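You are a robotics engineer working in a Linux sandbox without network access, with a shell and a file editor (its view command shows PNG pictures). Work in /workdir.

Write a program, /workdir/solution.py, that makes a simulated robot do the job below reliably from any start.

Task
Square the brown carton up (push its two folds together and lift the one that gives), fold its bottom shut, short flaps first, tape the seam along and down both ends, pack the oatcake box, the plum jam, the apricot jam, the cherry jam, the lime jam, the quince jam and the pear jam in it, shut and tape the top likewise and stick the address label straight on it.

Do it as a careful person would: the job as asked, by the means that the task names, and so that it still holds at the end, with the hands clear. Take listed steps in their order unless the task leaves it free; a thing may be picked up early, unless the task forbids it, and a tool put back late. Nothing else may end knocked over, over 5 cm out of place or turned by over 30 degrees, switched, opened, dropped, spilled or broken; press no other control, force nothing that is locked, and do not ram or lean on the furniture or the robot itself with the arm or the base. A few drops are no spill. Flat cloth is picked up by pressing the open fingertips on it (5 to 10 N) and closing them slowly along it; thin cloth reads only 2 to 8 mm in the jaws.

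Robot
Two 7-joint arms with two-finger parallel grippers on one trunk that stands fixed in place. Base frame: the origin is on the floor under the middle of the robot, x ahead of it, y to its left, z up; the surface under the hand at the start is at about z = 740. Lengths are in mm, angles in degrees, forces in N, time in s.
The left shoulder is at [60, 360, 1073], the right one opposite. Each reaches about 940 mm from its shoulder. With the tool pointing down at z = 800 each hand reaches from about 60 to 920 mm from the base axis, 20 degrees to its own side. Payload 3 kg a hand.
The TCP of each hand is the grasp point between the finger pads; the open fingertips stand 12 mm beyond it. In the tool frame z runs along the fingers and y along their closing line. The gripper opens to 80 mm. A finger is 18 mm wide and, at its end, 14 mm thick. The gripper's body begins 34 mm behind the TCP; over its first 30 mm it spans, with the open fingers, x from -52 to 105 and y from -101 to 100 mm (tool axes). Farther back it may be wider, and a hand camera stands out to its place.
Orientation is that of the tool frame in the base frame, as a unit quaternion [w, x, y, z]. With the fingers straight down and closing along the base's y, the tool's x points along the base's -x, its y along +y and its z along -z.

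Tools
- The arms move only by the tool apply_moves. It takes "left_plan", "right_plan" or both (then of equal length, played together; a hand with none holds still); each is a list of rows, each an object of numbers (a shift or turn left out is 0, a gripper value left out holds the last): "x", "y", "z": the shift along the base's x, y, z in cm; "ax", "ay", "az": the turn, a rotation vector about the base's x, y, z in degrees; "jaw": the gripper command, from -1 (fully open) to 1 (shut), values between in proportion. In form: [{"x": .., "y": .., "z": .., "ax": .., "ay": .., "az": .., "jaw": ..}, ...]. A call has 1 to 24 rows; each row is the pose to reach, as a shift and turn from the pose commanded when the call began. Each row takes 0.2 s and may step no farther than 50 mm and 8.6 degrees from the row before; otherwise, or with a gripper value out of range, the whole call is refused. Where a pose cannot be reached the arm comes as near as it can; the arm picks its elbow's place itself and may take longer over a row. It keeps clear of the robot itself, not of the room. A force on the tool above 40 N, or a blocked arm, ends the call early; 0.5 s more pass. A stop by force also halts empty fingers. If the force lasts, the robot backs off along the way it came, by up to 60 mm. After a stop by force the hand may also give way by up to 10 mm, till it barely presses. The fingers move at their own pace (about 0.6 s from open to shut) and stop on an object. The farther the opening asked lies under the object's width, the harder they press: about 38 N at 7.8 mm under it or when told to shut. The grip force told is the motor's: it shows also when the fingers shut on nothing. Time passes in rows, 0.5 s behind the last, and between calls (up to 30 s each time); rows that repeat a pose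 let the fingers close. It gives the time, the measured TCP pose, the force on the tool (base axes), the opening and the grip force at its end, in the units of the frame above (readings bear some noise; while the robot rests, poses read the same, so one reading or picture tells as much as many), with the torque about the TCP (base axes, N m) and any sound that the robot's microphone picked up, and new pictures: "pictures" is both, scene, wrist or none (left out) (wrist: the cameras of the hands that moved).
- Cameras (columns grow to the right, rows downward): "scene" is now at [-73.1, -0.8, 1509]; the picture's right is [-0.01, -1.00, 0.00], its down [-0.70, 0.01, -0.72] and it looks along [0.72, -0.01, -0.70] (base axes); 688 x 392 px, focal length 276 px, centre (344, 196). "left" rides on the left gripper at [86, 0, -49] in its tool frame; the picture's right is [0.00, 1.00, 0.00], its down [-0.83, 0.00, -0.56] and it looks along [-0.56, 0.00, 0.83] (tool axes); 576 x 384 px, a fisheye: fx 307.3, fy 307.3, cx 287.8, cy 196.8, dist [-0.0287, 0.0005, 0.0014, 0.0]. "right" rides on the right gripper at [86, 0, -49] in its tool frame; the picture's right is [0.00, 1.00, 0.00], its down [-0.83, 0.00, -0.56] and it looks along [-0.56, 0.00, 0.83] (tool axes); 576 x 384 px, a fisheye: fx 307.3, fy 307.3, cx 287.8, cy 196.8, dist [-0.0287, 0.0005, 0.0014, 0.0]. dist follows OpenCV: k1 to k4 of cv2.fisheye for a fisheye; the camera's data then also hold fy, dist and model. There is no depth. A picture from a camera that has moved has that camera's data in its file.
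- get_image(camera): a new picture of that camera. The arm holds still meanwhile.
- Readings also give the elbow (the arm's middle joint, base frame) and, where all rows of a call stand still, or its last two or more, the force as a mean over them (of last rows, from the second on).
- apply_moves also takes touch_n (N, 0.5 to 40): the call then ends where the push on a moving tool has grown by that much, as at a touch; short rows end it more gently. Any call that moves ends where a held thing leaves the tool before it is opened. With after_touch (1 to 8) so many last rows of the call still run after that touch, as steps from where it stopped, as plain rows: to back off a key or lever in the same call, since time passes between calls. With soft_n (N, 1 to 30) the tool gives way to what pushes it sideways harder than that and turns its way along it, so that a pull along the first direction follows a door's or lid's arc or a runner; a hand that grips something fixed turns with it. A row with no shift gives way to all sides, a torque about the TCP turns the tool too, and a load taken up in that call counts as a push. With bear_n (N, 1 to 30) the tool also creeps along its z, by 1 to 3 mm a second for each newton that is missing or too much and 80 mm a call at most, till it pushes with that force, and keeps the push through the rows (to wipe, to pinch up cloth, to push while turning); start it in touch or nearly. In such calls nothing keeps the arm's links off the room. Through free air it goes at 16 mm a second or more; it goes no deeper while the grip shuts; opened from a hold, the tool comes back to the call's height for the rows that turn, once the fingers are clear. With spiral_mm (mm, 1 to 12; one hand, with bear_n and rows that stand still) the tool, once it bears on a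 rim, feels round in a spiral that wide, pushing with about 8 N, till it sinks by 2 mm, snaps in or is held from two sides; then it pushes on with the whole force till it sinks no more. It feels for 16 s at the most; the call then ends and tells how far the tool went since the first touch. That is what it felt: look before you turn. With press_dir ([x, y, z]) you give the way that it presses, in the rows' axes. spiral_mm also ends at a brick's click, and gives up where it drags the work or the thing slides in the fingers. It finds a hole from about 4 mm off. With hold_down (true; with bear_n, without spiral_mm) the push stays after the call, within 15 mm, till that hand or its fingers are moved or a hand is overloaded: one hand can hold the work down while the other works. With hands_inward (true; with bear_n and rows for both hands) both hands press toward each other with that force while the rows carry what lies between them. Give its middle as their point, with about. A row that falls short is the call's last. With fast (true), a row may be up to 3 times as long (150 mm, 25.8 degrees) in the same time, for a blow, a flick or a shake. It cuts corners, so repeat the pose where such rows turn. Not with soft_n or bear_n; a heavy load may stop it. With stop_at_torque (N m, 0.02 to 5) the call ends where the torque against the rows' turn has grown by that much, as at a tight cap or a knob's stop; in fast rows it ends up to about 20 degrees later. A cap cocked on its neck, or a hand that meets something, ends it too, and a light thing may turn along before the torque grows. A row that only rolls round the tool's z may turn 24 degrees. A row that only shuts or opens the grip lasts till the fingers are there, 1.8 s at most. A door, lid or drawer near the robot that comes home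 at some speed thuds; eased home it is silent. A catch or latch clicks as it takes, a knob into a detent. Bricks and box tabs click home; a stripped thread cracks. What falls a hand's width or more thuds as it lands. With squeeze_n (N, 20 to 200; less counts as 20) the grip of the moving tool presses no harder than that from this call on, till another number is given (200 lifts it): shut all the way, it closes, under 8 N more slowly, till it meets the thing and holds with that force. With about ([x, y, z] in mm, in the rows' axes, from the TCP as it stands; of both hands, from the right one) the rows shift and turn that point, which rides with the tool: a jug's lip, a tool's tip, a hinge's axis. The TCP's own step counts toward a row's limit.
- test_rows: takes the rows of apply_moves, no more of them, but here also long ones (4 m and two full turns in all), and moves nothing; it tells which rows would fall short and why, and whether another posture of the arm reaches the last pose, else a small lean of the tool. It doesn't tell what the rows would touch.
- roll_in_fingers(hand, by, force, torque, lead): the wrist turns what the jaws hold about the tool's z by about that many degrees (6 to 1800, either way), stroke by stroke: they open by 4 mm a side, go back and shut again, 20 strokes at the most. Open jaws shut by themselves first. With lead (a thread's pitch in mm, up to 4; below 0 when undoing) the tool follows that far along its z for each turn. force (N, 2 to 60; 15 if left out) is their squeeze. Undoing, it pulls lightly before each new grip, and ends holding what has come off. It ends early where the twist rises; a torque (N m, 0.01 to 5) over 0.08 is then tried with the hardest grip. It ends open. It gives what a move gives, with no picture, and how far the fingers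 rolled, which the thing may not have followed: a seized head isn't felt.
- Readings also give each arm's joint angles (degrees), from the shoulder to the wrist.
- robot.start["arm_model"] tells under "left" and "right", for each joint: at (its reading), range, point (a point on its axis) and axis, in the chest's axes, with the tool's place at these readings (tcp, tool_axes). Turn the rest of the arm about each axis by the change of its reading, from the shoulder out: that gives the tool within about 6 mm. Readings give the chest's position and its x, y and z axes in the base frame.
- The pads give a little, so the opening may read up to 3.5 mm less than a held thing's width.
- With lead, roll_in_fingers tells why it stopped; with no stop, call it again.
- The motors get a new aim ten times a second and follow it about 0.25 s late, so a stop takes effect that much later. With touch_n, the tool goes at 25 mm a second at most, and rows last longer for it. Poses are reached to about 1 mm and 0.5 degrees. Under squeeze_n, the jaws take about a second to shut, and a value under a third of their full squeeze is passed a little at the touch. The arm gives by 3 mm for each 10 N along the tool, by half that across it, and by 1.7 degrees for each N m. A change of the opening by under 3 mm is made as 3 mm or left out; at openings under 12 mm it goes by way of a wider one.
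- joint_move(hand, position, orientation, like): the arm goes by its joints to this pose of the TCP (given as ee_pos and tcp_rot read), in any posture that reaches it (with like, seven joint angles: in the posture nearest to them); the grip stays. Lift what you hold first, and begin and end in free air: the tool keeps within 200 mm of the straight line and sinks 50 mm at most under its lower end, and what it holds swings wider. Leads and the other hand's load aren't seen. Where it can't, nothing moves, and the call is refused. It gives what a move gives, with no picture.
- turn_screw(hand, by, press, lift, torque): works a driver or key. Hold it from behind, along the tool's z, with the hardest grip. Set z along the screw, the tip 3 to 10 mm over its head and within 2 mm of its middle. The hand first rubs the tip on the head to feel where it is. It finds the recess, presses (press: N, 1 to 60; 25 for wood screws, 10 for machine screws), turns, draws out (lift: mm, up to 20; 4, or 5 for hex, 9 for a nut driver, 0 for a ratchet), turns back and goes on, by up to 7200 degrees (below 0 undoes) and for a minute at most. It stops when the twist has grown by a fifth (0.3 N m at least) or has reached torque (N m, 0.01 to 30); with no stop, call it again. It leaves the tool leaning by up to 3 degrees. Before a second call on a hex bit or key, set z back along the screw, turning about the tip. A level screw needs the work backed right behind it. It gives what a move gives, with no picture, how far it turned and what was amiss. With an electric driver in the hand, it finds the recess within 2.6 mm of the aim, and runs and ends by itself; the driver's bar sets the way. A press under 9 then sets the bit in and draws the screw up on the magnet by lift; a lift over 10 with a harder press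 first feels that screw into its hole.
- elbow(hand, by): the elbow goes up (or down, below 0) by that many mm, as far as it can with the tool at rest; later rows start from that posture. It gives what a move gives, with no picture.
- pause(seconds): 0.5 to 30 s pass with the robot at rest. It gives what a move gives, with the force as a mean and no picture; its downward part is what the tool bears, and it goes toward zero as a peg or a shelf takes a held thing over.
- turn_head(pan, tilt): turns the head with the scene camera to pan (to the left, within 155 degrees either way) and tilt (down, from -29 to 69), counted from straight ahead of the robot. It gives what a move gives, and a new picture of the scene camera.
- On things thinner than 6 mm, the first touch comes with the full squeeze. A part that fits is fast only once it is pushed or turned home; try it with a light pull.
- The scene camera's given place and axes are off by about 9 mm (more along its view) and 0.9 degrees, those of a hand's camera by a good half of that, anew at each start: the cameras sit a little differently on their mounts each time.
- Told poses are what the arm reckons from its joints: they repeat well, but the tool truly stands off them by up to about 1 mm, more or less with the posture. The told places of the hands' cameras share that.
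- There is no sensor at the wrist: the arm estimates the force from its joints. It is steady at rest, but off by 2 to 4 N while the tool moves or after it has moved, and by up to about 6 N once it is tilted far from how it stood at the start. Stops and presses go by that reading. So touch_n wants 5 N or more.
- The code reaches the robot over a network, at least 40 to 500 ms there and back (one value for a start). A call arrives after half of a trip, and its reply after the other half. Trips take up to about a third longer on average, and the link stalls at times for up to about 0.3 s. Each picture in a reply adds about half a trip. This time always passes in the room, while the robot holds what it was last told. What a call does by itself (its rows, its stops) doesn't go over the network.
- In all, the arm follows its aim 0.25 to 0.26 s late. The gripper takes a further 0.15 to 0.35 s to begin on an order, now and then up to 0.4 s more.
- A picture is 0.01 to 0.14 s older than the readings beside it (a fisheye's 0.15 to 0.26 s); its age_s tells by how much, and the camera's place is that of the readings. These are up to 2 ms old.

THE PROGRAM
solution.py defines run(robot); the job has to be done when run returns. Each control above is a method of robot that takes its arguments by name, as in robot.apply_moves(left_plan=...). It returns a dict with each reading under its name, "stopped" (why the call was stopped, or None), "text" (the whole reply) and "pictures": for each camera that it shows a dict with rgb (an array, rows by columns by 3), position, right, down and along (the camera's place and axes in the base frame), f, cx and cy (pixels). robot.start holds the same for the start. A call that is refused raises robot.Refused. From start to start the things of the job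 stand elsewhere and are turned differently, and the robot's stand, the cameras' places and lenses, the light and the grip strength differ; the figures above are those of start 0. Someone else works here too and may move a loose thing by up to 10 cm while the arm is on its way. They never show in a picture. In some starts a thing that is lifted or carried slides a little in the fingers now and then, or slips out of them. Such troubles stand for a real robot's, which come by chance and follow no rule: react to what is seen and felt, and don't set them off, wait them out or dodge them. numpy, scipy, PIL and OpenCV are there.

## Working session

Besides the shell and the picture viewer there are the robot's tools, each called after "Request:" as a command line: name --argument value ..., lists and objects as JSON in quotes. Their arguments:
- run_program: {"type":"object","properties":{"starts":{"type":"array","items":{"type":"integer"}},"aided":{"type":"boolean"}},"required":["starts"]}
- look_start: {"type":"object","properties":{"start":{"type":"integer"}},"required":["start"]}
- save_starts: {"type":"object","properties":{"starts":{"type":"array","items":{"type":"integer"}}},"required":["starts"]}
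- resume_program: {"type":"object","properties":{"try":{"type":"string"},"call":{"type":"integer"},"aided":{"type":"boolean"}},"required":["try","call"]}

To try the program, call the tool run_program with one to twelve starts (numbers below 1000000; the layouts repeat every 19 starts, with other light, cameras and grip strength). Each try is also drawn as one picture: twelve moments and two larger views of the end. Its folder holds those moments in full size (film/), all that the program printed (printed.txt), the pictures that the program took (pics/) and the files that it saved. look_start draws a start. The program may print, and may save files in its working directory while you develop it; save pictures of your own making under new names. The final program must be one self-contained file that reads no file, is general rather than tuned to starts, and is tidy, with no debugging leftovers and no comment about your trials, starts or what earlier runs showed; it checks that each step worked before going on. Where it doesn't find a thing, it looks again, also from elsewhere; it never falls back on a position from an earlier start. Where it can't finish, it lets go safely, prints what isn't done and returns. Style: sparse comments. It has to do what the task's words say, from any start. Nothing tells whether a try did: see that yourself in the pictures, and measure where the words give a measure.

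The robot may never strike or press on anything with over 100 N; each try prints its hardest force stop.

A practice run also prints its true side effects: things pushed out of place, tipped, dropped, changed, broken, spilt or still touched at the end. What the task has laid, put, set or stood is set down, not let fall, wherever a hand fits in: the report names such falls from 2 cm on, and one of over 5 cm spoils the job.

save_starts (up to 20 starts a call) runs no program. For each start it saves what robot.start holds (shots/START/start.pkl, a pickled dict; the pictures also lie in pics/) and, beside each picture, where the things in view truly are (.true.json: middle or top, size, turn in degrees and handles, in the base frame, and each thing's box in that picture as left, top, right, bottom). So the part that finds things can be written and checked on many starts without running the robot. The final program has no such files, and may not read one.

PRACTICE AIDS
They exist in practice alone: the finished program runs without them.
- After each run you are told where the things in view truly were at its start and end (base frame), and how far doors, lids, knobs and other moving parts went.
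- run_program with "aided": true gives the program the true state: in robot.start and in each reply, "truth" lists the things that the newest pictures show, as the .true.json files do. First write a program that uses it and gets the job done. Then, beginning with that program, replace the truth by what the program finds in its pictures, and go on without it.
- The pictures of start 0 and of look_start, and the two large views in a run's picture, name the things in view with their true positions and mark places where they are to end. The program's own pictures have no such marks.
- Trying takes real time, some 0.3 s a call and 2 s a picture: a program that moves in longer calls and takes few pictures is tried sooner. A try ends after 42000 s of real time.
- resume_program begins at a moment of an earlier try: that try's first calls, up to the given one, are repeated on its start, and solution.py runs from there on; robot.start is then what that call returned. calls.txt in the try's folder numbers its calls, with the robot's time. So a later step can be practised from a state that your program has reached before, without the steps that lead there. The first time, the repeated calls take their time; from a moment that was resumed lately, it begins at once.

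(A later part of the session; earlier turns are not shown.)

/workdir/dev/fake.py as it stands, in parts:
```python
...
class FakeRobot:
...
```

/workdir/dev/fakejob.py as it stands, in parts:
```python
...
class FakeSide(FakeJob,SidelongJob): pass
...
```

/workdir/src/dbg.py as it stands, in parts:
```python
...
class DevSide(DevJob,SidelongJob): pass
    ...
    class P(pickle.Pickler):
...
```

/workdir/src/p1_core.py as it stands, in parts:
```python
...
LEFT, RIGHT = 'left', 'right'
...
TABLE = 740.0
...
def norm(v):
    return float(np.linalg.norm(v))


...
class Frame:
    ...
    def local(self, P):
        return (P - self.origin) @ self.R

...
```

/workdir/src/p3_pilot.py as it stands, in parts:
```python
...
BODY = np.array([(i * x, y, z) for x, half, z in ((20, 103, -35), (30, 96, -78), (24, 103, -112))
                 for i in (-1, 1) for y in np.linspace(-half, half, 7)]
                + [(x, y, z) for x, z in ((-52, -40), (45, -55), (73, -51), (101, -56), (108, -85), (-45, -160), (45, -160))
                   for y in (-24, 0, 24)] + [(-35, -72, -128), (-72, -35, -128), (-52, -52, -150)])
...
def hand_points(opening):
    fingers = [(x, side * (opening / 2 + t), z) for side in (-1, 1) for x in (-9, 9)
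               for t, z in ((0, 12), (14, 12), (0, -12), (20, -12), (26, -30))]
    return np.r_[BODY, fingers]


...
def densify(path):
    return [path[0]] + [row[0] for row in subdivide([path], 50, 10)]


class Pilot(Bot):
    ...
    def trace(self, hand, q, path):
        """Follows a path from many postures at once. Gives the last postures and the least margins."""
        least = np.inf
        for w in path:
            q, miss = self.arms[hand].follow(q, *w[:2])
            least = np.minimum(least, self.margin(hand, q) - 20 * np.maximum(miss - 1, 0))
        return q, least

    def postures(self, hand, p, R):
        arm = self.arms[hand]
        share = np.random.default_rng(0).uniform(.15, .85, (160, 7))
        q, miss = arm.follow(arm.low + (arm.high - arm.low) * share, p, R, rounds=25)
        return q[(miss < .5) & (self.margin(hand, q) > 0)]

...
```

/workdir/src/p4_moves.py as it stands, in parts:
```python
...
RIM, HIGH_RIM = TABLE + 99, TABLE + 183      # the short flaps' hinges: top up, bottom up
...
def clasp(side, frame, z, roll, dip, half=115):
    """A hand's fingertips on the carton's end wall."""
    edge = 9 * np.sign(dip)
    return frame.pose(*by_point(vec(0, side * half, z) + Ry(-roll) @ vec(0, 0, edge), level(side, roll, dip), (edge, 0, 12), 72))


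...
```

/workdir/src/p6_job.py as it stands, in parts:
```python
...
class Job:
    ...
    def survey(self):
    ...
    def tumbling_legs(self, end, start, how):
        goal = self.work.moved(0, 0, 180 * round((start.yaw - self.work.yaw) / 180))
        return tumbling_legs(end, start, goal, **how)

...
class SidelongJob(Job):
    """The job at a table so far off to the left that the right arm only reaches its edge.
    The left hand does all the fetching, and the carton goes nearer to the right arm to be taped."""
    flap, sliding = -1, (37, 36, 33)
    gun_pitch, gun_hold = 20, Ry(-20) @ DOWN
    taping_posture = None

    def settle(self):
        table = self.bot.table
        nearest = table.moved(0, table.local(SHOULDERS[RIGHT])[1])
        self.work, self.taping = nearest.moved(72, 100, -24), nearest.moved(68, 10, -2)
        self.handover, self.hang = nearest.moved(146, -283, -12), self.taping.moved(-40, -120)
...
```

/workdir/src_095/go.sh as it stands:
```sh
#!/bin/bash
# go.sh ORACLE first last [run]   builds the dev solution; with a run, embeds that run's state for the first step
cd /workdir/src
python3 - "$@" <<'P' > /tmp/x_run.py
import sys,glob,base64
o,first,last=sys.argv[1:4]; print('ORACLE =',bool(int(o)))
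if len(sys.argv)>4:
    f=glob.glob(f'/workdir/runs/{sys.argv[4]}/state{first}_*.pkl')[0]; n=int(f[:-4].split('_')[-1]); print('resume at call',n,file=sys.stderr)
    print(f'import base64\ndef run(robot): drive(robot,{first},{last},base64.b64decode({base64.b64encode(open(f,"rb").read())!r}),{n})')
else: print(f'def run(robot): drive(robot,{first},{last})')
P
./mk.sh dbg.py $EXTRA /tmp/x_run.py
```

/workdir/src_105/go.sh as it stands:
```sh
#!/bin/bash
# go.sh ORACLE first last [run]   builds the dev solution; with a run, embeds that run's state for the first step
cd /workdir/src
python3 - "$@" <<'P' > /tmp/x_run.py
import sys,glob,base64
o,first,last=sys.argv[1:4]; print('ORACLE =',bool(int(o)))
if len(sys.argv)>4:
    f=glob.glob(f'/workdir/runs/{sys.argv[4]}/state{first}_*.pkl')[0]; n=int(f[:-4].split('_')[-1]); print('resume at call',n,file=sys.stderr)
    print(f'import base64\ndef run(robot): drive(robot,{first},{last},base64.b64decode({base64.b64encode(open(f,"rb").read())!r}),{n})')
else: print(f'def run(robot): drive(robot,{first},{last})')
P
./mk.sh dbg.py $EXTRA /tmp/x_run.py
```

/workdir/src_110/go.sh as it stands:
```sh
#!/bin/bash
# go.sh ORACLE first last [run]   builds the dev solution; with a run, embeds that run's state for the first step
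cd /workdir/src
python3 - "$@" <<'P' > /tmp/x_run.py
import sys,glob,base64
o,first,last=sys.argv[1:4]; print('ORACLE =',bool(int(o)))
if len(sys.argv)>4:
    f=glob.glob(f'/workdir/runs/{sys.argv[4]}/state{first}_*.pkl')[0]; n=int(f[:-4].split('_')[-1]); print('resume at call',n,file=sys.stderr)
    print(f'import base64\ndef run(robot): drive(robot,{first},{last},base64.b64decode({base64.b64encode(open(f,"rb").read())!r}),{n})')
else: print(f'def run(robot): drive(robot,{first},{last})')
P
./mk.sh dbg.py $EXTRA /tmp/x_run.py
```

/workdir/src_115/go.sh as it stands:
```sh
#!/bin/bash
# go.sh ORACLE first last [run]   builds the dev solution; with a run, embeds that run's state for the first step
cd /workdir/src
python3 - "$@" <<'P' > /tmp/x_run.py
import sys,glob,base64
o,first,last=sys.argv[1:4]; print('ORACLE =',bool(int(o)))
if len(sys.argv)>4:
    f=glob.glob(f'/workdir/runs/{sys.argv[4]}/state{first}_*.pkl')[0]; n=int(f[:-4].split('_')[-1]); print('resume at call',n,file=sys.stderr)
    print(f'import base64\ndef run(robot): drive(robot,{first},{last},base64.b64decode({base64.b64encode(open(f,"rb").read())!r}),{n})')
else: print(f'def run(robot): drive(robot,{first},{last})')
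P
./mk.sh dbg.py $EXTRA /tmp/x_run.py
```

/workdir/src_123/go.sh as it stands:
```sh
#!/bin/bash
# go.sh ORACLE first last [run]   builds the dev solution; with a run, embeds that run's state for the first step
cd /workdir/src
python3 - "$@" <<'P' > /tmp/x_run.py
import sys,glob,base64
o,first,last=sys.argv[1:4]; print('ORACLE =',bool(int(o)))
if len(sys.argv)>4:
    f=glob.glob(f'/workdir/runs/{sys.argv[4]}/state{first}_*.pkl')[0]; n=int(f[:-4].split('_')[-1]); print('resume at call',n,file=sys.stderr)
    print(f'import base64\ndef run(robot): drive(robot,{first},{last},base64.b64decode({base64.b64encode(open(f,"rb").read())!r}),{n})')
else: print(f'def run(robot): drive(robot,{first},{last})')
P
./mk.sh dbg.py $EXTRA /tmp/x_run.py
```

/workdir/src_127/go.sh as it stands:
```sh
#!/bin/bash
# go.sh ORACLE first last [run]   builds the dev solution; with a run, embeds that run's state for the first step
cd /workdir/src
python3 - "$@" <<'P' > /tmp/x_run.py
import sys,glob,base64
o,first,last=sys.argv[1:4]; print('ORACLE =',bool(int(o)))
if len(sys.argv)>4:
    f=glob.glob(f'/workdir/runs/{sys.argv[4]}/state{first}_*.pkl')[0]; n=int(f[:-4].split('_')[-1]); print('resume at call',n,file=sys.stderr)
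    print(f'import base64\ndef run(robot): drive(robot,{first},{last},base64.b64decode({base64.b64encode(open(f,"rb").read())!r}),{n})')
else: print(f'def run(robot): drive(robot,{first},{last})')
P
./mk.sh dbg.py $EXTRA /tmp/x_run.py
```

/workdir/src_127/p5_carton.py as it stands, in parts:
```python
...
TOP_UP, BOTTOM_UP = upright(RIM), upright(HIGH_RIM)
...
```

```bash
cd /workdir/dev; cat fakejob.py; cat lib.py; cat t116.py; cat t120.py t121.py; nproc
```

```text
import lib
def _req(c,m):
    if not c and any(k in m for k in ('safe way','out of reach','no place','no room')): raise Trouble(m)
lib.require=_req; lib.lies_flat_at=lambda *a:True; lib.tape_gaps=lambda *a:0; lib.LABEL.fit=lambda *a:None
class FakeJob(Job):
    carton=None
    def look(s,*hands): s.robot.t+=1; return [None]*len(hands)
    def survey(s):
        b=s.bot; T={}
        for m in [int(x) for x in os.listdir('/workdir/shots') if int(x)%19==s.n]: T.update(layout(m))
        if s.n==5: T.update(json.load(open('/workdir/dev/T5.json')))
        F=trueframes(T); gun=F.get('blue tape gun')
        for k,d in (('left wall',-120),('back wall',85)):
            if 'brown carton '+k in T: W=T['brown carton '+k]; F['brown carton']=Frame(*W['centre'][:2],wrap(bearing(W['axis'])-180)).moved(0,d)
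        G={3:(861,-356,-1),7:(879,-380,-7),11:(946,-294,22),13:(835,-279,13),14:(856,-295,4)}.get(s.n,(834,-371+(100 if s.n in(4,8) else 0),10))
        F['blue tape gun']=gun if s.n==5 else Frame(*G).moved(-43,-17)
        b.table,b.half_width=find_table([View(p,table_colour(p),np.zeros(6)) for p in s.robot.start['pictures'].values()])
        for x,y,z,yaw,pitch in SURVEY: s.stand_at({h:(vec(x,k*y,z),Rz(k*yaw)@Ry(pitch)@DOWN) for h,k in SIDES.items()},b.table)
        if s.n==5: b.table,b.half_width=Frame(452,292,44.6),600
        s.box,s.label,s.gun,s.carton=(Thing(k,F[n]) for k,n in((BOX,'oatcake box'),(LABEL,'address label'),(GUN,'blue tape gun'),(FLAT,'brown carton')))
        s.label.frame=s.label.frame.moved(0,0,wrap(s.label.frame.yaw,180)-s.label.frame.yaw); s.carton.frame=Frame(s.carton.frame.x,s.carton.frame.y,wrap(s.carton.frame.yaw))
        jars=[]
        for n in JAMS: t=Thing(JAR,Frame(F[n+' jam'].x,F[n+' jam'].y,0)); t.name=n+' jam'; jars.append(t)
        b.things=[s.box,s.label,s.gun,s.carton]+jars; s.goods=[s.box]+jars; s.settle()
    def refind(s,thing,*a,**k):
        if thing.kind is LABEL and s.bot.opening[LEFT]==0: return False
        s.robot.target=thing
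        for h in SIDES: s.robot.minw[h]={JAR:49,BOX:39,GUN:22,FALLEN_BOX:59}.get(thing.kind,0)
        return True
    def look_over(s): s.stand_at({h:(vec(40,k*310,1050),DOWN) for h,k in SIDES.items()},s.bot.table)
    def fit_carton(s,shape,angles,choices=()): return s.carton.frame,angles,1
    def find_fallen(s,*a): return False
    def find_stuck_label(s): s.inspect(TOP_UP,SHUT); f=s.carton.frame.moved(44*s.flap,30); return Frame(f.x,f.y,wrap(f.yaw)+(90 if s.n%2 else -90))
    def put_on_table(s,*a,**k): s.puts=getattr(s,'puts',0)+1; return Job.put_on_table(s,*a,**k)
class FakeSide(FakeJob,SidelongJob): pass
def why(b,hand,q,skip):
    P,r=b.arms[hand].links(q[None]); o={'slack%d'%np.minimum(q-b.arms[hand].low,b.arms[hand].high-q).argmin():3*b.arms[hand].slack(q[None])[0],'trunk':np.hypot(P[0,:,0],P[0,:,1]).min()-190,'table':(P[0,:,2]-TABLE-r).min(),'wall':((b.half_width+15-abs(b.table.local(P)[0,:,1]))-r).min()}
    for t in [t for t in b.things if t is not skip]: g=t.gap(P)[0]-r; o[t.name+str(g.argmin())]=g.min()
    k=min(o,key=o.get); return k,round(o[k])
def explain(b,hand,path,skip=None):
    m,_,top,entry,_,Q=b.plan(hand,path,None); onward=densify([entry]+path); Q=b.postures(hand,*entry[:2]); o=f'{hand} plan {m:.0f} from {b.aim[hand][0]} q {b.joints(hand)} entry {entry[0]} room {b.room_along(hand,[top]+swing(hand,top,entry)):.0f} n={len(Q)}'
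    if len(Q):
        M=b.trace(hand,Q,onward)[1]; q=Q[M.argmax()]; o+=f' best {M.max():.0f} {q}'; w=[]
        for i,x in enumerate(onward): q,miss=b.arms[hand].follow(q[None],*x[:2]); q=q[0]; w.append((why(b,hand,q,skip)[::-1],i,round(miss[0])))
        o+=f' {min(w)} of {len(onward)} miss {max(x[2] for x in w)}'
    return o
_travel=Pilot.travel
def travel(b,paths,frame=BASE,like=None,detour=False,skip=None):
    try: return _travel(b,paths,frame,like,detour)
    except Trouble as e:
        raise Trouble(str(e)+''.join('\n      '+explain(b,h,[frame.pose(*w) for w in p],skip) for h,p in paths.items()))
Pilot.travel=travel
_choose=Job.choose
def choose(s,hand,options,thing):
    c=_choose(s,hand,options,thing)
    if c is None and len(options)<=4:
        for f,g in options[:2]:
            p,R,o=f.pose(*g)
            s.robot.warn.insert(0,f"CHOOSE {thing.name} room{s.bot.room_along(hand,[(p+UP*z,R) for z in (0,20,50,100)],opening=o,skip=thing):.0f} stretch{norm(p-210*R[:,2]-SHOULDERS[hand]):.0f} "+explain(s.bot,hand,[f.pose(*offset(g,0,0,z)) for z in (45,0,45)]))
    return c
FakeJob.choose=choose
if os.environ.get('V'):
  _t2=Pilot.travel
  def travel2(b,paths,frame=BASE,like=None,detour=False):
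    for h,p in paths.items():
        w=b.plan(h,[frame.pose(*x) for x in p],like)
        if w.arc or len(w.postures):
            import lib; A=lib.AMPLE; lib.AMPLE=-999; m0=b.plan(h,[frame.pose(*x) for x in p],None).margin; lib.AMPLE=A
            print(h[0],'arc' if w.arc else 'JM ',b.robot.where()[-40:],'%.0f->%.0f'%(m0,w.margin),b.joints(h).round(),w.postures[0].round() if len(w.postures) else len(w.arc))
    return _t2(b,paths,frame,like,detour)
  Pilot.travel=travel2

def plot(job,P=None,f='/workdir/v/a.png'):
    xs,ys=np.arange(1200,200,-2),np.arange(760,-660,-2); G=np.dstack([*np.meshgrid(xs,ys,indexing='ij'),np.full((len(xs),len(ys)),TABLE)])
    im=np.full(G.shape,255,np.uint8); L=job.bot.table.local(G); im[(L[...,0]>0)&(abs(L[...,1])<job.bot.half_width)]=(200,230,200)
    for t in job.bot.things: im[t.gap(G)<=0]={JAR:(200,150,0),BOX:(255,255,0),GUN:(0,0,255),LABEL:(0,0,0),FLAT:(170,120,80)}[t.kind]
    for h in SIDES: im[abs(np.linalg.norm((G-SHOULDERS[h])[...,:2],axis=2)-760)<1.5]=(0,150,0)
    for p in [] if P is None else P: cv2.circle(im,(int((760-p[1])/2),int((1200-p[0])/2)),1,(255,0,0),-1)
    return im
def chain_of(arm,q,w=80):
    tcp,R,P,X=(a[0] for a in arm.forward(q[None])); bend=P[4]+384*X[4]*np.sign((P[3]-P[4])@X[4])
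    segs=[(P[0],P[2],62),(P[2],P[3],62),(P[3],bend,62),(bend,P[4],52),(P[4]+45*X[5],P[4]-45*X[5],50),(P[4],tcp-210*R[:,2],48),(tcp-250*R[:,2],tcp-130*R[:,2],46)]
    B=np.concatenate([np.linspace(a,b,8) for a,b,_ in segs]+[tcp+hand_points(w)@R.T]); r=np.r_[np.repeat([s[2] for s in segs],8),np.zeros(len(hand_points(w)))]
    return B,r
def arms_gap(arms,q,load=None):
    (A,ra),(B,rb)=(chain_of(arms[h],q[h]) for h in SIDES)
    if load is not None and len(load):
        tcp,R,_,_=arms[RIGHT].forward(q[RIGHT][None]); B=np.r_[B,tcp[0]+load@R[0].T]; rb=np.r_[rb,np.zeros(len(load))]
    D=np.linalg.norm(A[:,None]-B,axis=2)-ra[:,None]-rb; i,j=np.unravel_index(D.argmin(),D.shape)
    return D.min(),min(i//8,7),min(j//8,7)
import glob
for _f in sorted(glob.glob('/workdir/src/p[0-9]_*.py')): exec(compile(open(_f).read(),_f,'exec'))
from data import *
import pickle,time,os
np.set_printoptions(precision=1,suppress=True,linewidth=220)
def save(im,f='/workdir/v/a.png'): Image.fromarray(np.uint8(im)).save(f)
def trueframes(T):
    o={}
    for n,t in T.items():
        if n.endswith(' jam') or n=='oatcake box': o[n]=Frame(*t['centre'][:2],t['yaw'])
        elif n=='address label': o[n]=Frame(*t['centre'][:2],t['yaw']+90)
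        elif n=='blue tape gun': o[n]=Frame(*t['handles'][0][:2],t['yaw']).moved(50,0)
        elif n=='brown carton': o[n]=Frame(*t['centre'][:2],t['yaw']+90).moved(0,-85)
    return o
def err(f,t,period=360): return 'None' if f is None else str(vec(*t.local(f.origin)[:2],wrap(f.yaw-t.yaw,period)))
from fake import *
r=FakeRobot(5); job=FakeSide(r); r.job=job; job.n=5; job.survey(); b=job.bot
b.things=[]
T=b.table; l0=T.local(SHOULDERS[RIGHT])[1]
for x,l,yaw in ((68,20,43),(80,20,43),(68,20,40)):
  f=T.moved(x,l0+l,yaw-46)
  for dip,roll in product((25,40,50),(0,30,45,60,90)):
    o=[]
    for rim in HIGH_RIM,RIM:
        L=tumbling_legs(-1,f,f,rim-40,rim-40,(roll,roll),(dip,dip),rim-40); o+=['|',*['%.0f'%max(stretch(RIGHT,*w[:2]) for w in P) for P in L[:3]]]
        p,R,_=L[2][-1]; P=f.local(p+hand_points(72)@R.T); o+=['low%.0f'%(P[:,2].min()-TABLE),'in%.0f'%(P[:len(BODY),1].max()+122)]
    print((x,l,yaw),dip,roll,*o)
from lib import *
s=pickle.load(open('/workdir/shots/5/start.pkl','rb')); p=s['pictures']['scene']; im=cv2.resize(np.asarray(p['rgb']),None,fx=3,fy=3,interpolation=cv2.INTER_CUBIC)
def pr(P):
    d=P-vec(*p['position']); return tuple(int(3*v+1) for v in (p['cx']+p['f']*(d@p['right'])/(d@p['along']),p['cy']+p['f']*(d@p['down'])/(d@p['along'])))
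for T,c in (Frame(435,266,46),(255,0,0)),(Frame(452,292,44.6),(0,0,255)):
    P=[T.at(x,y,TABLE) for x,y in ((600,600),(0,600),(0,-600),(600,-600))]
    for a,b in zip(P,P[1:]): cv2.line(im,pr(a),pr(b),c,1)
for j in (411,362),(807,29),(709,136),(291,507): cv2.circle(im,pr(vec(*j,804)),3,(255,0,255),-1)
save(im[300:850,450:1750])
from lib import *
run='/workdir/runs/128_start24/'
R=[r for r in map(json.loads,open(run+'log.jsonl')) if r['call']=='get_image' and r['n']<=20]
T=Frame(452,292,44.6); ims=[]
for r in R:
    p=dict(r['pic']); p['rgb']=cv2.imread(run+r['file'])[...,::-1].copy(); v=View(p,table_colour(p) if not ims else g,np.zeros(6)); g=table_colour(p) if not ims else g
    xs,ys=np.arange(150,-100,-1.),np.arange(650,-650,-1.); L=np.dstack([*np.meshgrid(xs,ys,indexing='ij'),np.full((len(xs),len(ys)),TABLE)])
    uv=v.project(T.points(L)); uv=uv[0] if isinstance(uv,tuple) else uv
    im=cv2.remap(p['rgb'],np.float32(uv[...,0]),np.float32(uv[...,1]),cv2.INTER_LINEAR); im[150,::6]=(0,0,255); im[:,50][::6]=im[:,1250][::6]=(0,0,255)
    cv2.putText(im,str(T.local(v.position).round()),(10,20),0,.6,(255,255,0)); ims.append(im)
save(np.vstack(ims[:6]))
2
```

```bash
cd /workdir/dev; time V=1 A=1 N=40 OMP_NUM_THREADS=1 python3 fake.py 5 2>&1 | tail -80
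```

```text
5: t=1236 calls=466 jm=12 moved=7 FAIL taping the top <lambda>:795>tape:883>tape:617>align:611>tumble:564>begin:504>travel2:70>travel:51 no safe way for the arm
      left plan 28 from [781.3 100.  960. ] q [  9.2  49.3  17.7  62.1 -14.2  70.6   5.7] entry [501.6 436.6 978.5] room 26 n=67 best 39 [-58.   -7.6  29.8 151.3  86.5  64.6  -1.4] ((39, 'flat carton5'), 21, 0) of 29 miss 0
      right plan -7 from [ 455.6 -110.4 1080. ] q [-12.8 -19.2  42.  132.4  14.3  62.8  20.9] entry [621.2 118.4 958.5] room 39 n=73 best -2 [-21.6  64.8  69.6 106.   12.3  13.1  51.4] ((-2, 'slack1'), 25, 0) of 29 miss 0
    longJM 654 left hand_gun_over:846>bring_gun:854>make_room:422>stand_aside:414>put_on_table:296>put:270>travel:143
    links -0 wall right tape:883>tape:618>run_tape:658
    longJM 407 left pack:704>stow:718>put:270>travel:143
l arc stand_at:108 15->20 [  2. -46. -16. 161. -13.  65.  -4.] 15
l JM  stand_at:108 -14->40 [ -6. -39. -31. 148. -32.  73. -63.] [ -69.  -22.   25.  150.   11.   43. -177.]
l arc stand_aside:414>put_on_table:296>put:270 6->26 [-65. -21.  40. 166.   9.  50. -26.] [-69.  -5.   3. 154. -18.  48. -28.]
l JM  stand_aside:414>put_on_table:296>put:270 -425->26 [ 24.  52.   2.  75. -35.  33.  61.] [  75.   20.  -99.  151. -155.   -7. -169.]
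l JM  bring_gun:854>make_room:425>stand_at:108 3->23 [  76.   20. -101.  152. -151.   -7. -175.] [-10. -42. -30. 155. -22.  64.  21.]
l arc om:422>stand_aside:414>pick:829>pick:236 -193->29 [ 42. -21. -58. 138.  -5.  52. -81.] [ 11.  -3. -39. 164.  -6.  18. -88.]
l arc >open_out:539>make_room:425>stand_at:108 -8->49 [  7.  51. -30.  74.  27.  62. -92.] 16
r arc tumble:564 46->46 [ -5.  29.  48.  99. -13.  53. -45.] 29
l JM  e:617>align:612>inspect:195>stand_at:108 34->35 [ 50. -34. -48. 152. 138.   8. -30.] [ -0. -33.  -9. 148.   8.  56. -59.]
r arc e:617>align:612>inspect:195>stand_at:108 7->20 [ 6. 64. 36. 44. 33. 77. 43.] 29
l arc :883>tape:618>run_tape:652>get_ready:642 -26->52 [ -0. -33.  -9. 148.   8.  56. -59.] 29
r arc :883>tape:618>run_tape:652>get_ready:643 -181->5 [ 18.  59.  12.  66. -12.  36.  -2.] [ -26.   43.   77.   91.  -93.   16. -127.]
l arc tape:883>tape:618>run_tape:654 52->52 [  6. -13. -13. 147. 107.  54.  43.] 29
r JM  tumble:564 0->41 [-16.  61.  78.  78. -47.  77. -55.] [ -19.   68.   69.   89.   25.   47. -106.]
l arc pack:704>stow:718>put:270 17->26 [-20.  14. -35. 133.   5.  39. -55.] [-62. -10.  64. 133.  -6.  46.  26.]
l arc 704>stow:709>fetch:439>pick:829>pick:236 7->36 [-62. -19.  41. 141.  15.  55. -11.] [-69.  -2.  -1. 162. -11.  25. -36.]
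l JM  pack:704>stow:718>put:270 15->37 [-26.  50.  17.  70.  -8.  64.  64.] [  70.   -1.  -56.  126.   16.   58. -155.]
l arc 704>stow:709>fetch:439>pick:829>pick:236 6->34 [ 22. -20. -41. 141. -16.  55.  12.] 15
l arc pack:704>stow:718>put:270 5->8 [-12.  28. -53. 125.  15.  44. -79.] [  -8.   -9.   21.  134.    8.   39. -151.]
real	1m11.013s
user	1m9.597s
sys	0m0.225s
```

```bash
cd /workdir/dev; cat > t122.py <<'E'
from fake import *
from multiprocessing import Pool
r=FakeRobot(5); job=FakeSide(r); r.job=job; job.n=5; job.survey(); b=job.bot
b.things=[]
print(b.arms[RIGHT].low,b.arms[RIGHT].high)
def best(hand,path):
    path=densify(path); Q=b.postures(hand,*path[0][:2])
    if not len(Q): return -99
    return b.trace(hand,Q,path)[1].max()
def ev(a):
    depth,roll,dip=a; o=[]
    for rim in HIGH_RIM,RIM:
        z=rim-depth
        for f,g in (job.work,job.taping),(job.taping,job.work):
            o.append(best(RIGHT,sum(tumbling_legs(-1,f,g,z,z,(roll,roll),(dip,dip),z),[])))
    p,R,_=clasp(-1,job.work,z,roll,dip); P=job.work.local(p+hand_points(72)@R.T)
    fz=np.sort(P[len(BODY):,2])
    return a,np.round(o),'low%.0f'%(P[:,2].min()-TABLE),'in%.0f'%(P[:len(BODY),1].max()+122),'tipz',np.round(P[len(BODY):][[0,10]][:,2]-RIM)
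with Pool(2) as p:
    for o in p.imap(ev,list(product((28,37),(0,20,36,50),(20,27,33,40)))): print(*o,flush=True)
E
time OMP_NUM_THREADS=1 python3 t122.py
```

```text
[-164.  -99. -164.    6. -164.  -33. -209.] [164.  99. 164. 174. 164. 179. 119.]
(28, 0, 20) [-1389.   -99. -1411.   -99.] low40 in-25 tipz [-36. -36.]
(28, 0, 27) [-1419.   -99. -1327.   -99.] low49 in-12 tipz [-35. -35.]
(28, 0, 33) [-1394.   -99. -1161.   -99.] low57 in0 tipz [-34. -34.]
(28, 0, 40) [-1089.   -99. -1166.   -99.] low66 in14 tipz [-33. -33.]
(28, 20, 20) [ -866.   -99. -1007.   -99.] low34 in-25 tipz [-48. -23.]
(28, 20, 27) [-604.  -99. -686.  -99.] low40 in-12 tipz [-47. -22.]
(28, 20, 33) [-422.  -99. -432.  -99.] low45 in0 tipz [-46. -21.]
(28, 20, 40) [-173.  -99. -108.  -99.] low49 in14 tipz [-45. -20.]
(28, 36, 20) [-490.  -99. -693.  -99.] low9 in-25 tipz [-56. -13.]
(28, 36, 27) [ -89.  -99. -322.  -99.] low14 in-12 tipz [-55. -13.]
(28, 36, 33) [ 7. 10.  7.  8.] low19 in0 tipz [-54. -12.]
(28, 36, 40) [25. 28. 25. 28.] low24 in14 tipz [-53. -11.]
(28, 50, 20) [-235.  -99. -543.  -99.] low-9 in-25 tipz [-61.  -6.]
(28, 50, 27) [ -5. -99. -78. -99.] low-5 in-12 tipz [-60.  -5.]
(28, 50, 33) [ 8. 11.  8. 11.] low-1 in0 tipz [-59.  -4.]
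(28, 50, 40) [26. 29. 26. 29.] low3 in14 tipz [-59.  -4.]
(37, 0, 20) [-1498.   -99. -1492.   -99.] low31 in-25 tipz [-45. -45.]
(37, 0, 27) [-1444.   -99. -1363.   -99.] low40 in-12 tipz [-44. -44.]
(37, 0, 33) [-1362.   -99. -1202.   -99.] low48 in0 tipz [-43. -43.]
(37, 0, 40) [-1095.   -99. -1109.   -99.] low57 in14 tipz [-42. -42.]
(37, 20, 20) [ -929.   -99. -1060.   -99.] low25 in-25 tipz [-57. -32.]
(37, 20, 27) [-609.  -99. -706.  -99.] low31 in-12 tipz [-56. -31.]
(37, 20, 33) [-416.  -99. -470.  -99.] low36 in0 tipz [-55. -30.]
(37, 20, 40) [-156.  -99. -154.  -99.] low40 in14 tipz [-54. -29.]
(37, 36, 20) [-489.  -99. -720.  -99.] low-0 in-25 tipz [-65. -22.]
(37, 36, 27) [ -83.  -99. -369.  -99.] low5 in-12 tipz [-64. -22.]
(37, 36, 33) [ 7. 10. -2. -8.] low10 in0 tipz [-63. -21.]
(37, 36, 40) [25. 28. 25. 28.] low15 in14 tipz [-62. -20.]
(37, 50, 20) [-269.  -99. -599.  -99.] low-18 in-25 tipz [-70. -15.]
(37, 50, 27) [ -5. -99. -86. -99.] low-14 in-12 tipz [-69. -14.]
(37, 50, 33) [ 8. 11.  8. 11.] low-10 in0 tipz [-68. -13.]
(37, 50, 40) [26. 29. 26. 29.] low-6 in14 tipz [-68. -13.]
real	0m5.621s
user	0m9.688s
sys	0m0.100s
```

```bash
cd /workdir/dev; cat >> t122.py <<'E'
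E
python3 - <<'E'
s=open('/workdir/dev/t122.py').read()
s=s.replace("    return a,np.round(o)","""    cl=[]
    for ang in 30,44,60:
      Q=TOP_UP([87,87,ang,ang]); u=np.linspace(0,1,30); S=np.concatenate([(q[0]+u[:,None,None]*(q[1]-q[0])+u[None,:,None]*(q[3]-q[0])).reshape(-1,3) for q in Q])
      B=P[:len(BODY)]; B=np.concatenate([np.linspace(a_,b_,5) for a_ in B for b_ in B if norm(a_-b_)<60])
      from scipy.spatial import cKDTree
      cl.append(cKDTree(S).query(B)[0].min())
    return a,np.round(cl),np.round(o)""").replace("product((28,37),(0,20,36,50),(20,27,33,40))","product((24,30),(30,36,42),(33,35,37,40))")
open('/workdir/dev/t122.py','w').write(s)
E
time OMP_NUM_THREADS=1 python3 t122.py
```

```text
[-164.  -99. -164.    6. -164.  -33. -209.] [164.  99. 164. 174. 164. 179. 119.]
(24, 30, 33) [ 8. 15. 22.] [-35. -99. -98. -92.] low32 in0 tipz [-47. -11.]
(24, 30, 35) [ 5. 13. 20.] [ 10.  14.  -7. -10.] low34 in4 tipz [-47. -11.]
(24, 30, 37) [ 1. 11. 18.] [16. 19. 16. 19.] low36 in8 tipz [-47. -11.]
(24, 30, 40) [ 2.  8. 15.] [24. 27. 24. 27.] low38 in14 tipz [-46. -10.]
(24, 36, 33) [ 9. 17. 21.] [ 7. 10.  7. 10.] low23 in0 tipz [-50.  -8.]
(24, 36, 35) [ 5. 15. 19.] [12. 15. 12. 15.] low24 in4 tipz [-50.  -7.]
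(24, 36, 37) [ 3. 13. 17.] [17. 20. 17. 20.] low26 in8 tipz [-50.  -7.]
(24, 36, 40) [ 1.  9. 14.] [25. 28. 25. 28.] low28 in14 tipz [-49.  -7.]
(24, 42, 33) [11. 18. 19.] [ 7. 10.  7. 10.] low14 in0 tipz [-53.  -4.]
(24, 42, 35) [ 8. 15. 17.] [12. 15. 12. 15.] low15 in4 tipz [-52.  -4.]
(24, 42, 37) [ 5. 13. 16.] [17. 20. 17. 20.] low17 in8 tipz [-52.  -4.]
(24, 42, 40) [ 3.  9. 14.] [25. 28. 25. 28.] low19 in14 tipz [-52.  -3.]
(30, 30, 33) [ 6. 13. 21.] [ -24.  -99. -103. -110.] low26 in0 tipz [-53. -17.]
(30, 30, 35) [ 4. 11. 19.] [ 11.  14. -17. -31.] low28 in4 tipz [-53. -17.]
(30, 30, 37) [ 3.  8. 17.] [16. 19. 16. 19.] low30 in8 tipz [-53. -17.]
(30, 30, 40) [ 1.  4. 14.] [24. 27. 24. 27.] low32 in14 tipz [-52. -16.]
(30, 36, 33) [ 7. 15. 19.] [ 7. 10.  7.  5.] low17 in0 tipz [-56. -14.]
(30, 36, 35) [ 5. 12. 17.] [12. 15. 12. 15.] low18 in4 tipz [-56. -13.]
(30, 36, 37) [ 2. 10. 15.] [17. 20. 17. 20.] low20 in8 tipz [-56. -13.]
(30, 36, 40) [ 1.  7. 13.] [25. 28. 25. 28.] low22 in14 tipz [-55. -13.]
(30, 42, 33) [10. 17. 17.] [ 7. 10.  7. 10.] low8 in0 tipz [-59. -10.]
(30, 42, 35) [ 7. 14. 15.] [12. 15. 12. 15.] low9 in4 tipz [-58. -10.]
(30, 42, 37) [ 5. 13. 13.] [17. 20. 17. 20.] low11 in8 tipz [-58. -10.]
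(30, 42, 40) [ 1.  9. 10.] [25. 28. 25. 28.] low13 in14 tipz [-58.  -9.]
real	0m6.719s
user	0m11.503s
sys	0m0.145s
```

```bash
cd /workdir/src; sed -i 's/flap, sliding = -1, (37, 36, 33)/flap, sliding = -1, (30, 36, 35)/' p6_job.py; cd ../dev; time V=1 A=1 N=40 OMP_NUM_THREADS=1 python3 fake.py 5 2>&1 | tail -80
```

```text
5: t=1674 calls=633 jm=22 moved=8 longJM 654 left hand_gun_over:846>bring_gun:854>make_room:422>stand_aside:414>put_on_table:296>put:270>travel:143
    longJM 407 left pack:704>stow:718>put:270>travel:143
    longJM 439 left stick_label:767>lay_label:751>travel:143>travel:143
l arc stand_at:108 15->20 [  2. -46. -16. 161. -13.  65.  -4.] 15
l JM  stand_at:108 -14->40 [ -6. -39. -31. 148. -32.  73. -63.] [ -69.  -22.   25.  150.   11.   43. -177.]
l arc stand_aside:414>put_on_table:296>put:270 6->26 [-65. -21.  40. 166.   9.  50. -26.] [-69.  -5.   3. 154. -18.  48. -28.]
l JM  stand_aside:414>put_on_table:296>put:270 -425->26 [ 24.  52.   2.  75. -35.  33.  61.] [  75.   20.  -99.  151. -155.   -7. -169.]
l JM  bring_gun:854>make_room:425>stand_at:108 3->23 [  76.   20. -101.  152. -151.   -7. -175.] [-10. -42. -30. 155. -22.  64.  21.]
l arc om:422>stand_aside:414>pick:829>pick:236 -193->29 [ 42. -21. -58. 138.  -5.  52. -81.] [ 11.  -3. -39. 164.  -6.  18. -88.]
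l arc >open_out:539>make_room:425>stand_at:108 -8->49 [  7.  51. -30.  74.  27.  62. -92.] 16
r arc tumble:564 46->46 [ -5.  29.  48.  99. -13.  53. -45.] 29
l JM  e:617>align:612>inspect:195>stand_at:108 31->31 [ 52. -35. -50. 150. 145.   4. -38.] [ -0. -33.  -9. 148.   8.  56. -59.]
r arc e:617>align:612>inspect:195>stand_at:108 12->23 [ 5. 62. 37. 48. 31. 74. 43.] 29
l arc :883>tape:618>run_tape:652>get_ready:642 -26->52 [ -0. -33.  -9. 148.   8.  56. -59.] 29
r arc :883>tape:618>run_tape:652>get_ready:643 -182->5 [ 16.  59.  15.  66. -15.  37.  -0.] [ -23.   41.   70.   92. -101.   11. -116.]
l arc tape:883>tape:618>run_tape:654 52->52 [  6. -13. -13. 147. 107.  54.  43.] 29
r arc tumble:564 0->41 [-15.  57.  74.  79. -43.  75. -56.] [ -19.   68.   69.   89.   25.   47. -106.]
l arc pack:704>stow:718>put:270 17->26 [-24.  13. -32. 133.   4.  39. -53.] [-62. -10.  64. 133.  -6.  46.  26.]
l arc 704>stow:709>fetch:439>pick:829>pick:236 7->36 [-62. -19.  41. 141.  15.  55. -11.] [-69.  -2.  -1. 162. -11.  25. -36.]
l JM  pack:704>stow:718>put:270 15->37 [-26.  50.  17.  70.  -8.  64.  64.] [  70.   -1.  -56.  126.   16.   58. -155.]
l arc 704>stow:709>fetch:439>pick:829>pick:236 6->34 [ 22. -20. -41. 141. -16.  55.  12.] 15
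l arc pack:704>stow:718>put:270 5->8 [-12.  28. -53. 125.  15.  44. -79.] [  -8.   -9.   21.  134.    8.   39. -151.]
r arc e:617>align:612>inspect:195>stand_at:108 12->22 [ 5. 67. 36. 51. 32. 70. 37.] 29
l arc :883>tape:618>run_tape:652>get_ready:642 -307->40 [-36. -30.  27. 153.  33.  51. -79.] 29
r arc :883>tape:618>run_tape:652>get_ready:643 -170->5 [ 17.  59.  14.  66. -13.  36.  -1.] [ -26.   49.   79.   93. -105.   18. -119.]
l arc tape:883>tape:618>run_tape:654 -44->28 [-33. -14.  25. 147. 110.  61.  46.] [ 14.   0.  -3. 141.  47.  22. -78.]
r arc >return_gun:473>put_on_table:296>put:270 0->34 [ -20.   66.   81.   88. -126.   28. -124.] [ -8.  79.  66.  62. -75.  55.  19.]
r arc n_gun:475>drag_gun:454>pick:829>pick:236 11->40 [ -8.  79.  66.  62. -75.  55.  19.] [-19.  60.  51.  93. -74.  30.  34.]
l JM  stick_label:765>peel_label:731 -111->0 [  -7.  -15.  -18.  141.   12.   54. -100.] [  56.   32.  -90.  154.  139.   28. -205.]
l JM  stick_label:767>lay_label:751 -5->-5 [  72.   25. -108.  152.  126.   18. -198.] [  61.  -19.  -57.  149.   52.   33. -199.]
l JM  stick_label:767>lay_label:751>travel:143 -69->19 [  72.   25. -108.  152.  126.   18. -198.] [ 85. -27. -70. 125. -28.  67.  28.]
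l arc stand_at:108 0->54 [ 19.  51. -22.  60.  18.  72.  -7.] [-22. -39. -19. 156. -13.  62.  14.]
real	1m29.533s
user	1m27.901s
sys	0m0.426s
```

```bash
cd /workdir/src; ./go.sh 0 0 99
```

```text
(no output)
```

Request:
run_program --starts '[24]' --aided true

```text
start 24: the program ran to its end; ended at 158 s after 78 calls; force stops 0; side effects: parcel jar is still touched; picture: runs/129_start24/film.png
truly, at the start (base frame, mm): oatcake box middle [323.0, 628.0, 770.0], turned 107.0 degrees; brown carton inside top [558.0, 540.0, 828.0], turned -50.0 degrees; plum jam middle [411.0, 362.0, 772.0], turned -14.0 degrees; apricot jam middle [291.0, 507.0, 772.0], turned 135.0 degrees; cherry jam middle [255.0, 766.0, 772.0], turned 53.0 degrees; lime jam middle [709.0, 136.0, 772.0], turned 39.0 degrees; quince jam middle [807.0, 29.0, 772.0], turned 22.0 degrees; pear jam middle [735.0, 278.0, 772.0], turned -35.0 degrees; address label middle [444.0, 736.0, 815.0], turned -50.0 degrees; brown carton left bottom flap middle [500.0, 538.0, 749.0], turned to 0.0 degrees (shut 90.0, open 0.0); brown carton front bottom flap middle [520.0, 508.0, 742.0], turned to 0.0 degrees (shut 90.0, open 0.0); brown carton left wall middle [570.0, 595.0, 749.0], turned to 2.0 degrees (shut 90.0, open 0.0); label feeder middle [464.0, 753.0, 777.0], turned -50.0 degrees; brown carton left top flap middle [639.0, 653.0, 749.0], turned to 0.0 degrees (shut 90.0, open 0.0); brown carton back bottom flap middle [629.0, 378.0, 752.0], turned to 0.0 degrees (shut 90.0, open 0.0); brown carton front top flap middle [664.0, 628.0, 742.0], turned to 0.0 degrees (shut 90.0, open 0.0)
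truly, at the end (base frame, mm): oatcake box middle [323.0, 628.0, 770.0], turned 107.0 degrees; brown carton inside top [558.0, 540.0, 828.0], turned -50.0 degrees; plum jam middle [411.0, 362.0, 772.0], turned -14.0 degrees; lime jam middle [388.0, 903.0, 772.0], turned 53.0 degrees; quince jam middle [546.0, 300.0, 1058.0], turned 3.0 degrees; pear jam middle [735.0, 278.0, 772.0], turned -35.0 degrees; address label middle [444.0, 736.0, 815.0], turned -50.0 degrees; brown carton back bottom flap middle [629.0, 378.0, 752.0], turned to 0.0 degrees (shut 90.0, open 0.0); brown carton right bottom flap middle [654.0, 353.0, 745.0], turned to -0.0 degrees (shut 90.0, open 0.0); brown carton back wall middle [701.0, 438.0, 752.0], turned to 178.0 degrees (shut 90.0, open 0.0); brown carton front bottom flap middle [520.0, 508.0, 742.0], turned to 0.0 degrees (shut 90.0, open 0.0); brown carton left bottom flap middle [500.0, 538.0, 749.0], turned to 0.0 degrees (shut 90.0, open 0.0); brown carton back top flap middle [773.0, 498.0, 752.0], turned to 0.0 degrees (shut 90.0, open 0.0); brown carton left wall middle [570.0, 595.0, 749.0], turned to 2.0 degrees (shut 90.0, open 0.0)
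truly, parts that move: brown carton left bottom flap turns from 90 (shut) to 0 (open) degrees: 0 at the start, 0 to 0 on the way, 0 at the end; brown carton front bottom flap turns from 90 (shut) to 0 (open) degrees: 0 at the start, 0 to 0 on the way, 0 at the end; brown carton left wall turns from 90 (shut) to 0 (open) degrees: 2 at the start, 2 to 2 on the way, 2 at the end; brown carton left top flap turns from 90 (shut) to 0 (open) degrees: 0 at the start, 0 to 0 on the way, 0 at the end; brown carton back bottom flap turns from 90 (shut) to 0 (open) degrees: 0 at the start, 0 to 0 on the way, 0 at the end; brown carton front top flap turns from 90 (shut) to 0 (open) degrees: 0 at the start, 0 to 0 on the way, 0 at the end; brown carton right bottom flap turns from 90 (shut) to 0 (open) degrees: -0 at the start, -0 to -0 on the way, -0 at the end; brown carton right wall turns from 90 (shut) to 0 (open) degrees: 2 at the start, 2 to 2 on the way, 2 at the end
FAIL 1 bringing the tape gun near 66 hand_gun_over:2048>bring_gun:2056>make_room:1624><genexpr>:1624>stand_aside:1616>handle:1533>errand:1614>put_on_table:1498>put:1472>travel:2199>travel:791>set_out:807>require:32 Trouble('no safe way for the arm')
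```

```bash
cd /workdir; python3 dev/lg.py 129 | tail -50 | cut -c1-330
```

```text
0 STEP 0 looking round wall 0
20 THINGS [('oatca', 322, 627, 107), ('label', 444, 736, 40), ('tape ', 931, 253, 34), ('flat ', 646, 500, 39), ('quinc', 805, 28, 0), ('cherr', 254, 766, 0), ('apric', 290, 507, 0), ('lime ', 708, 134, 0), ('plum ', 410, 361, 0), ('pear ', 733, 276, 0)] table 453 292 44.6 601.351429966326
20 STEP 1 bringing the tape gun near wall 32
25 refind tape gun True  moved 2.8 err [-0.8  1.3 -0. ]
31 refind apricot jam True  moved 0.5 err [0.9 0.3 0. ]
44 refind lime jam True  moved 2.4 err [ 0.  -0.4  0. ]
59 refind quince jam True  moved 3.0 err [0.3 0.1 0. ]
64 REFUSED joint_move it found no way there; nothing moved [376. 522. 886.] [  71.   29.  -98.  152. -135.  -12. -180.]
64 REFUSED joint_move it found no way there; nothing moved [376. 522. 886.] [  70.   27.  -91.  148. -156.  -12. -154.]
64 REFUSED joint_move it found no way there; nothing moved [376. 522. 886.] [ 14.   5. -12. 161.  92. -26. -28.]
64 REFUSED joint_move it found no way there; nothing moved [376. 522. 886.] [ 13.   5. -11. 161.  92. -26. -28.]
64 REFUSED joint_move it found no way there; nothing moved [376. 522. 886.] [-16.   5.  18. 161.  91. -29. -28.]
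66 REFUSED joint_move it found no way there; nothing moved [376. 522. 886.] [  71.   29.  -98.  152. -135.  -12. -180.]
66 REFUSED joint_move it found no way there; nothing moved [376. 522. 886.] [  70.   27.  -91.  148. -156.  -12. -154.]
66 REFUSED joint_move it found no way there; nothing moved [376. 522. 886.] [ 14.   5. -12. 161.  92. -26. -28.]
66 REFUSED joint_move it found no way there; nothing moved [376. 522. 886.] [ 13.   5. -11. 161.  92. -26. -28.]
66 REFUSED joint_move it found no way there; nothing moved [376. 522. 886.] [-16.   5.  18. 161.  91. -29. -28.]
66 FAIL hand_gun_over:2048>bring_gun:2056>make_room:1624><genexpr>:1624>stand_aside:1616>handle:1533>errand:1614>put_on_table:1498>put:1472>travel:2199>travel:791>set_out:807>require:32 Trouble('no safe way for the arm')
```

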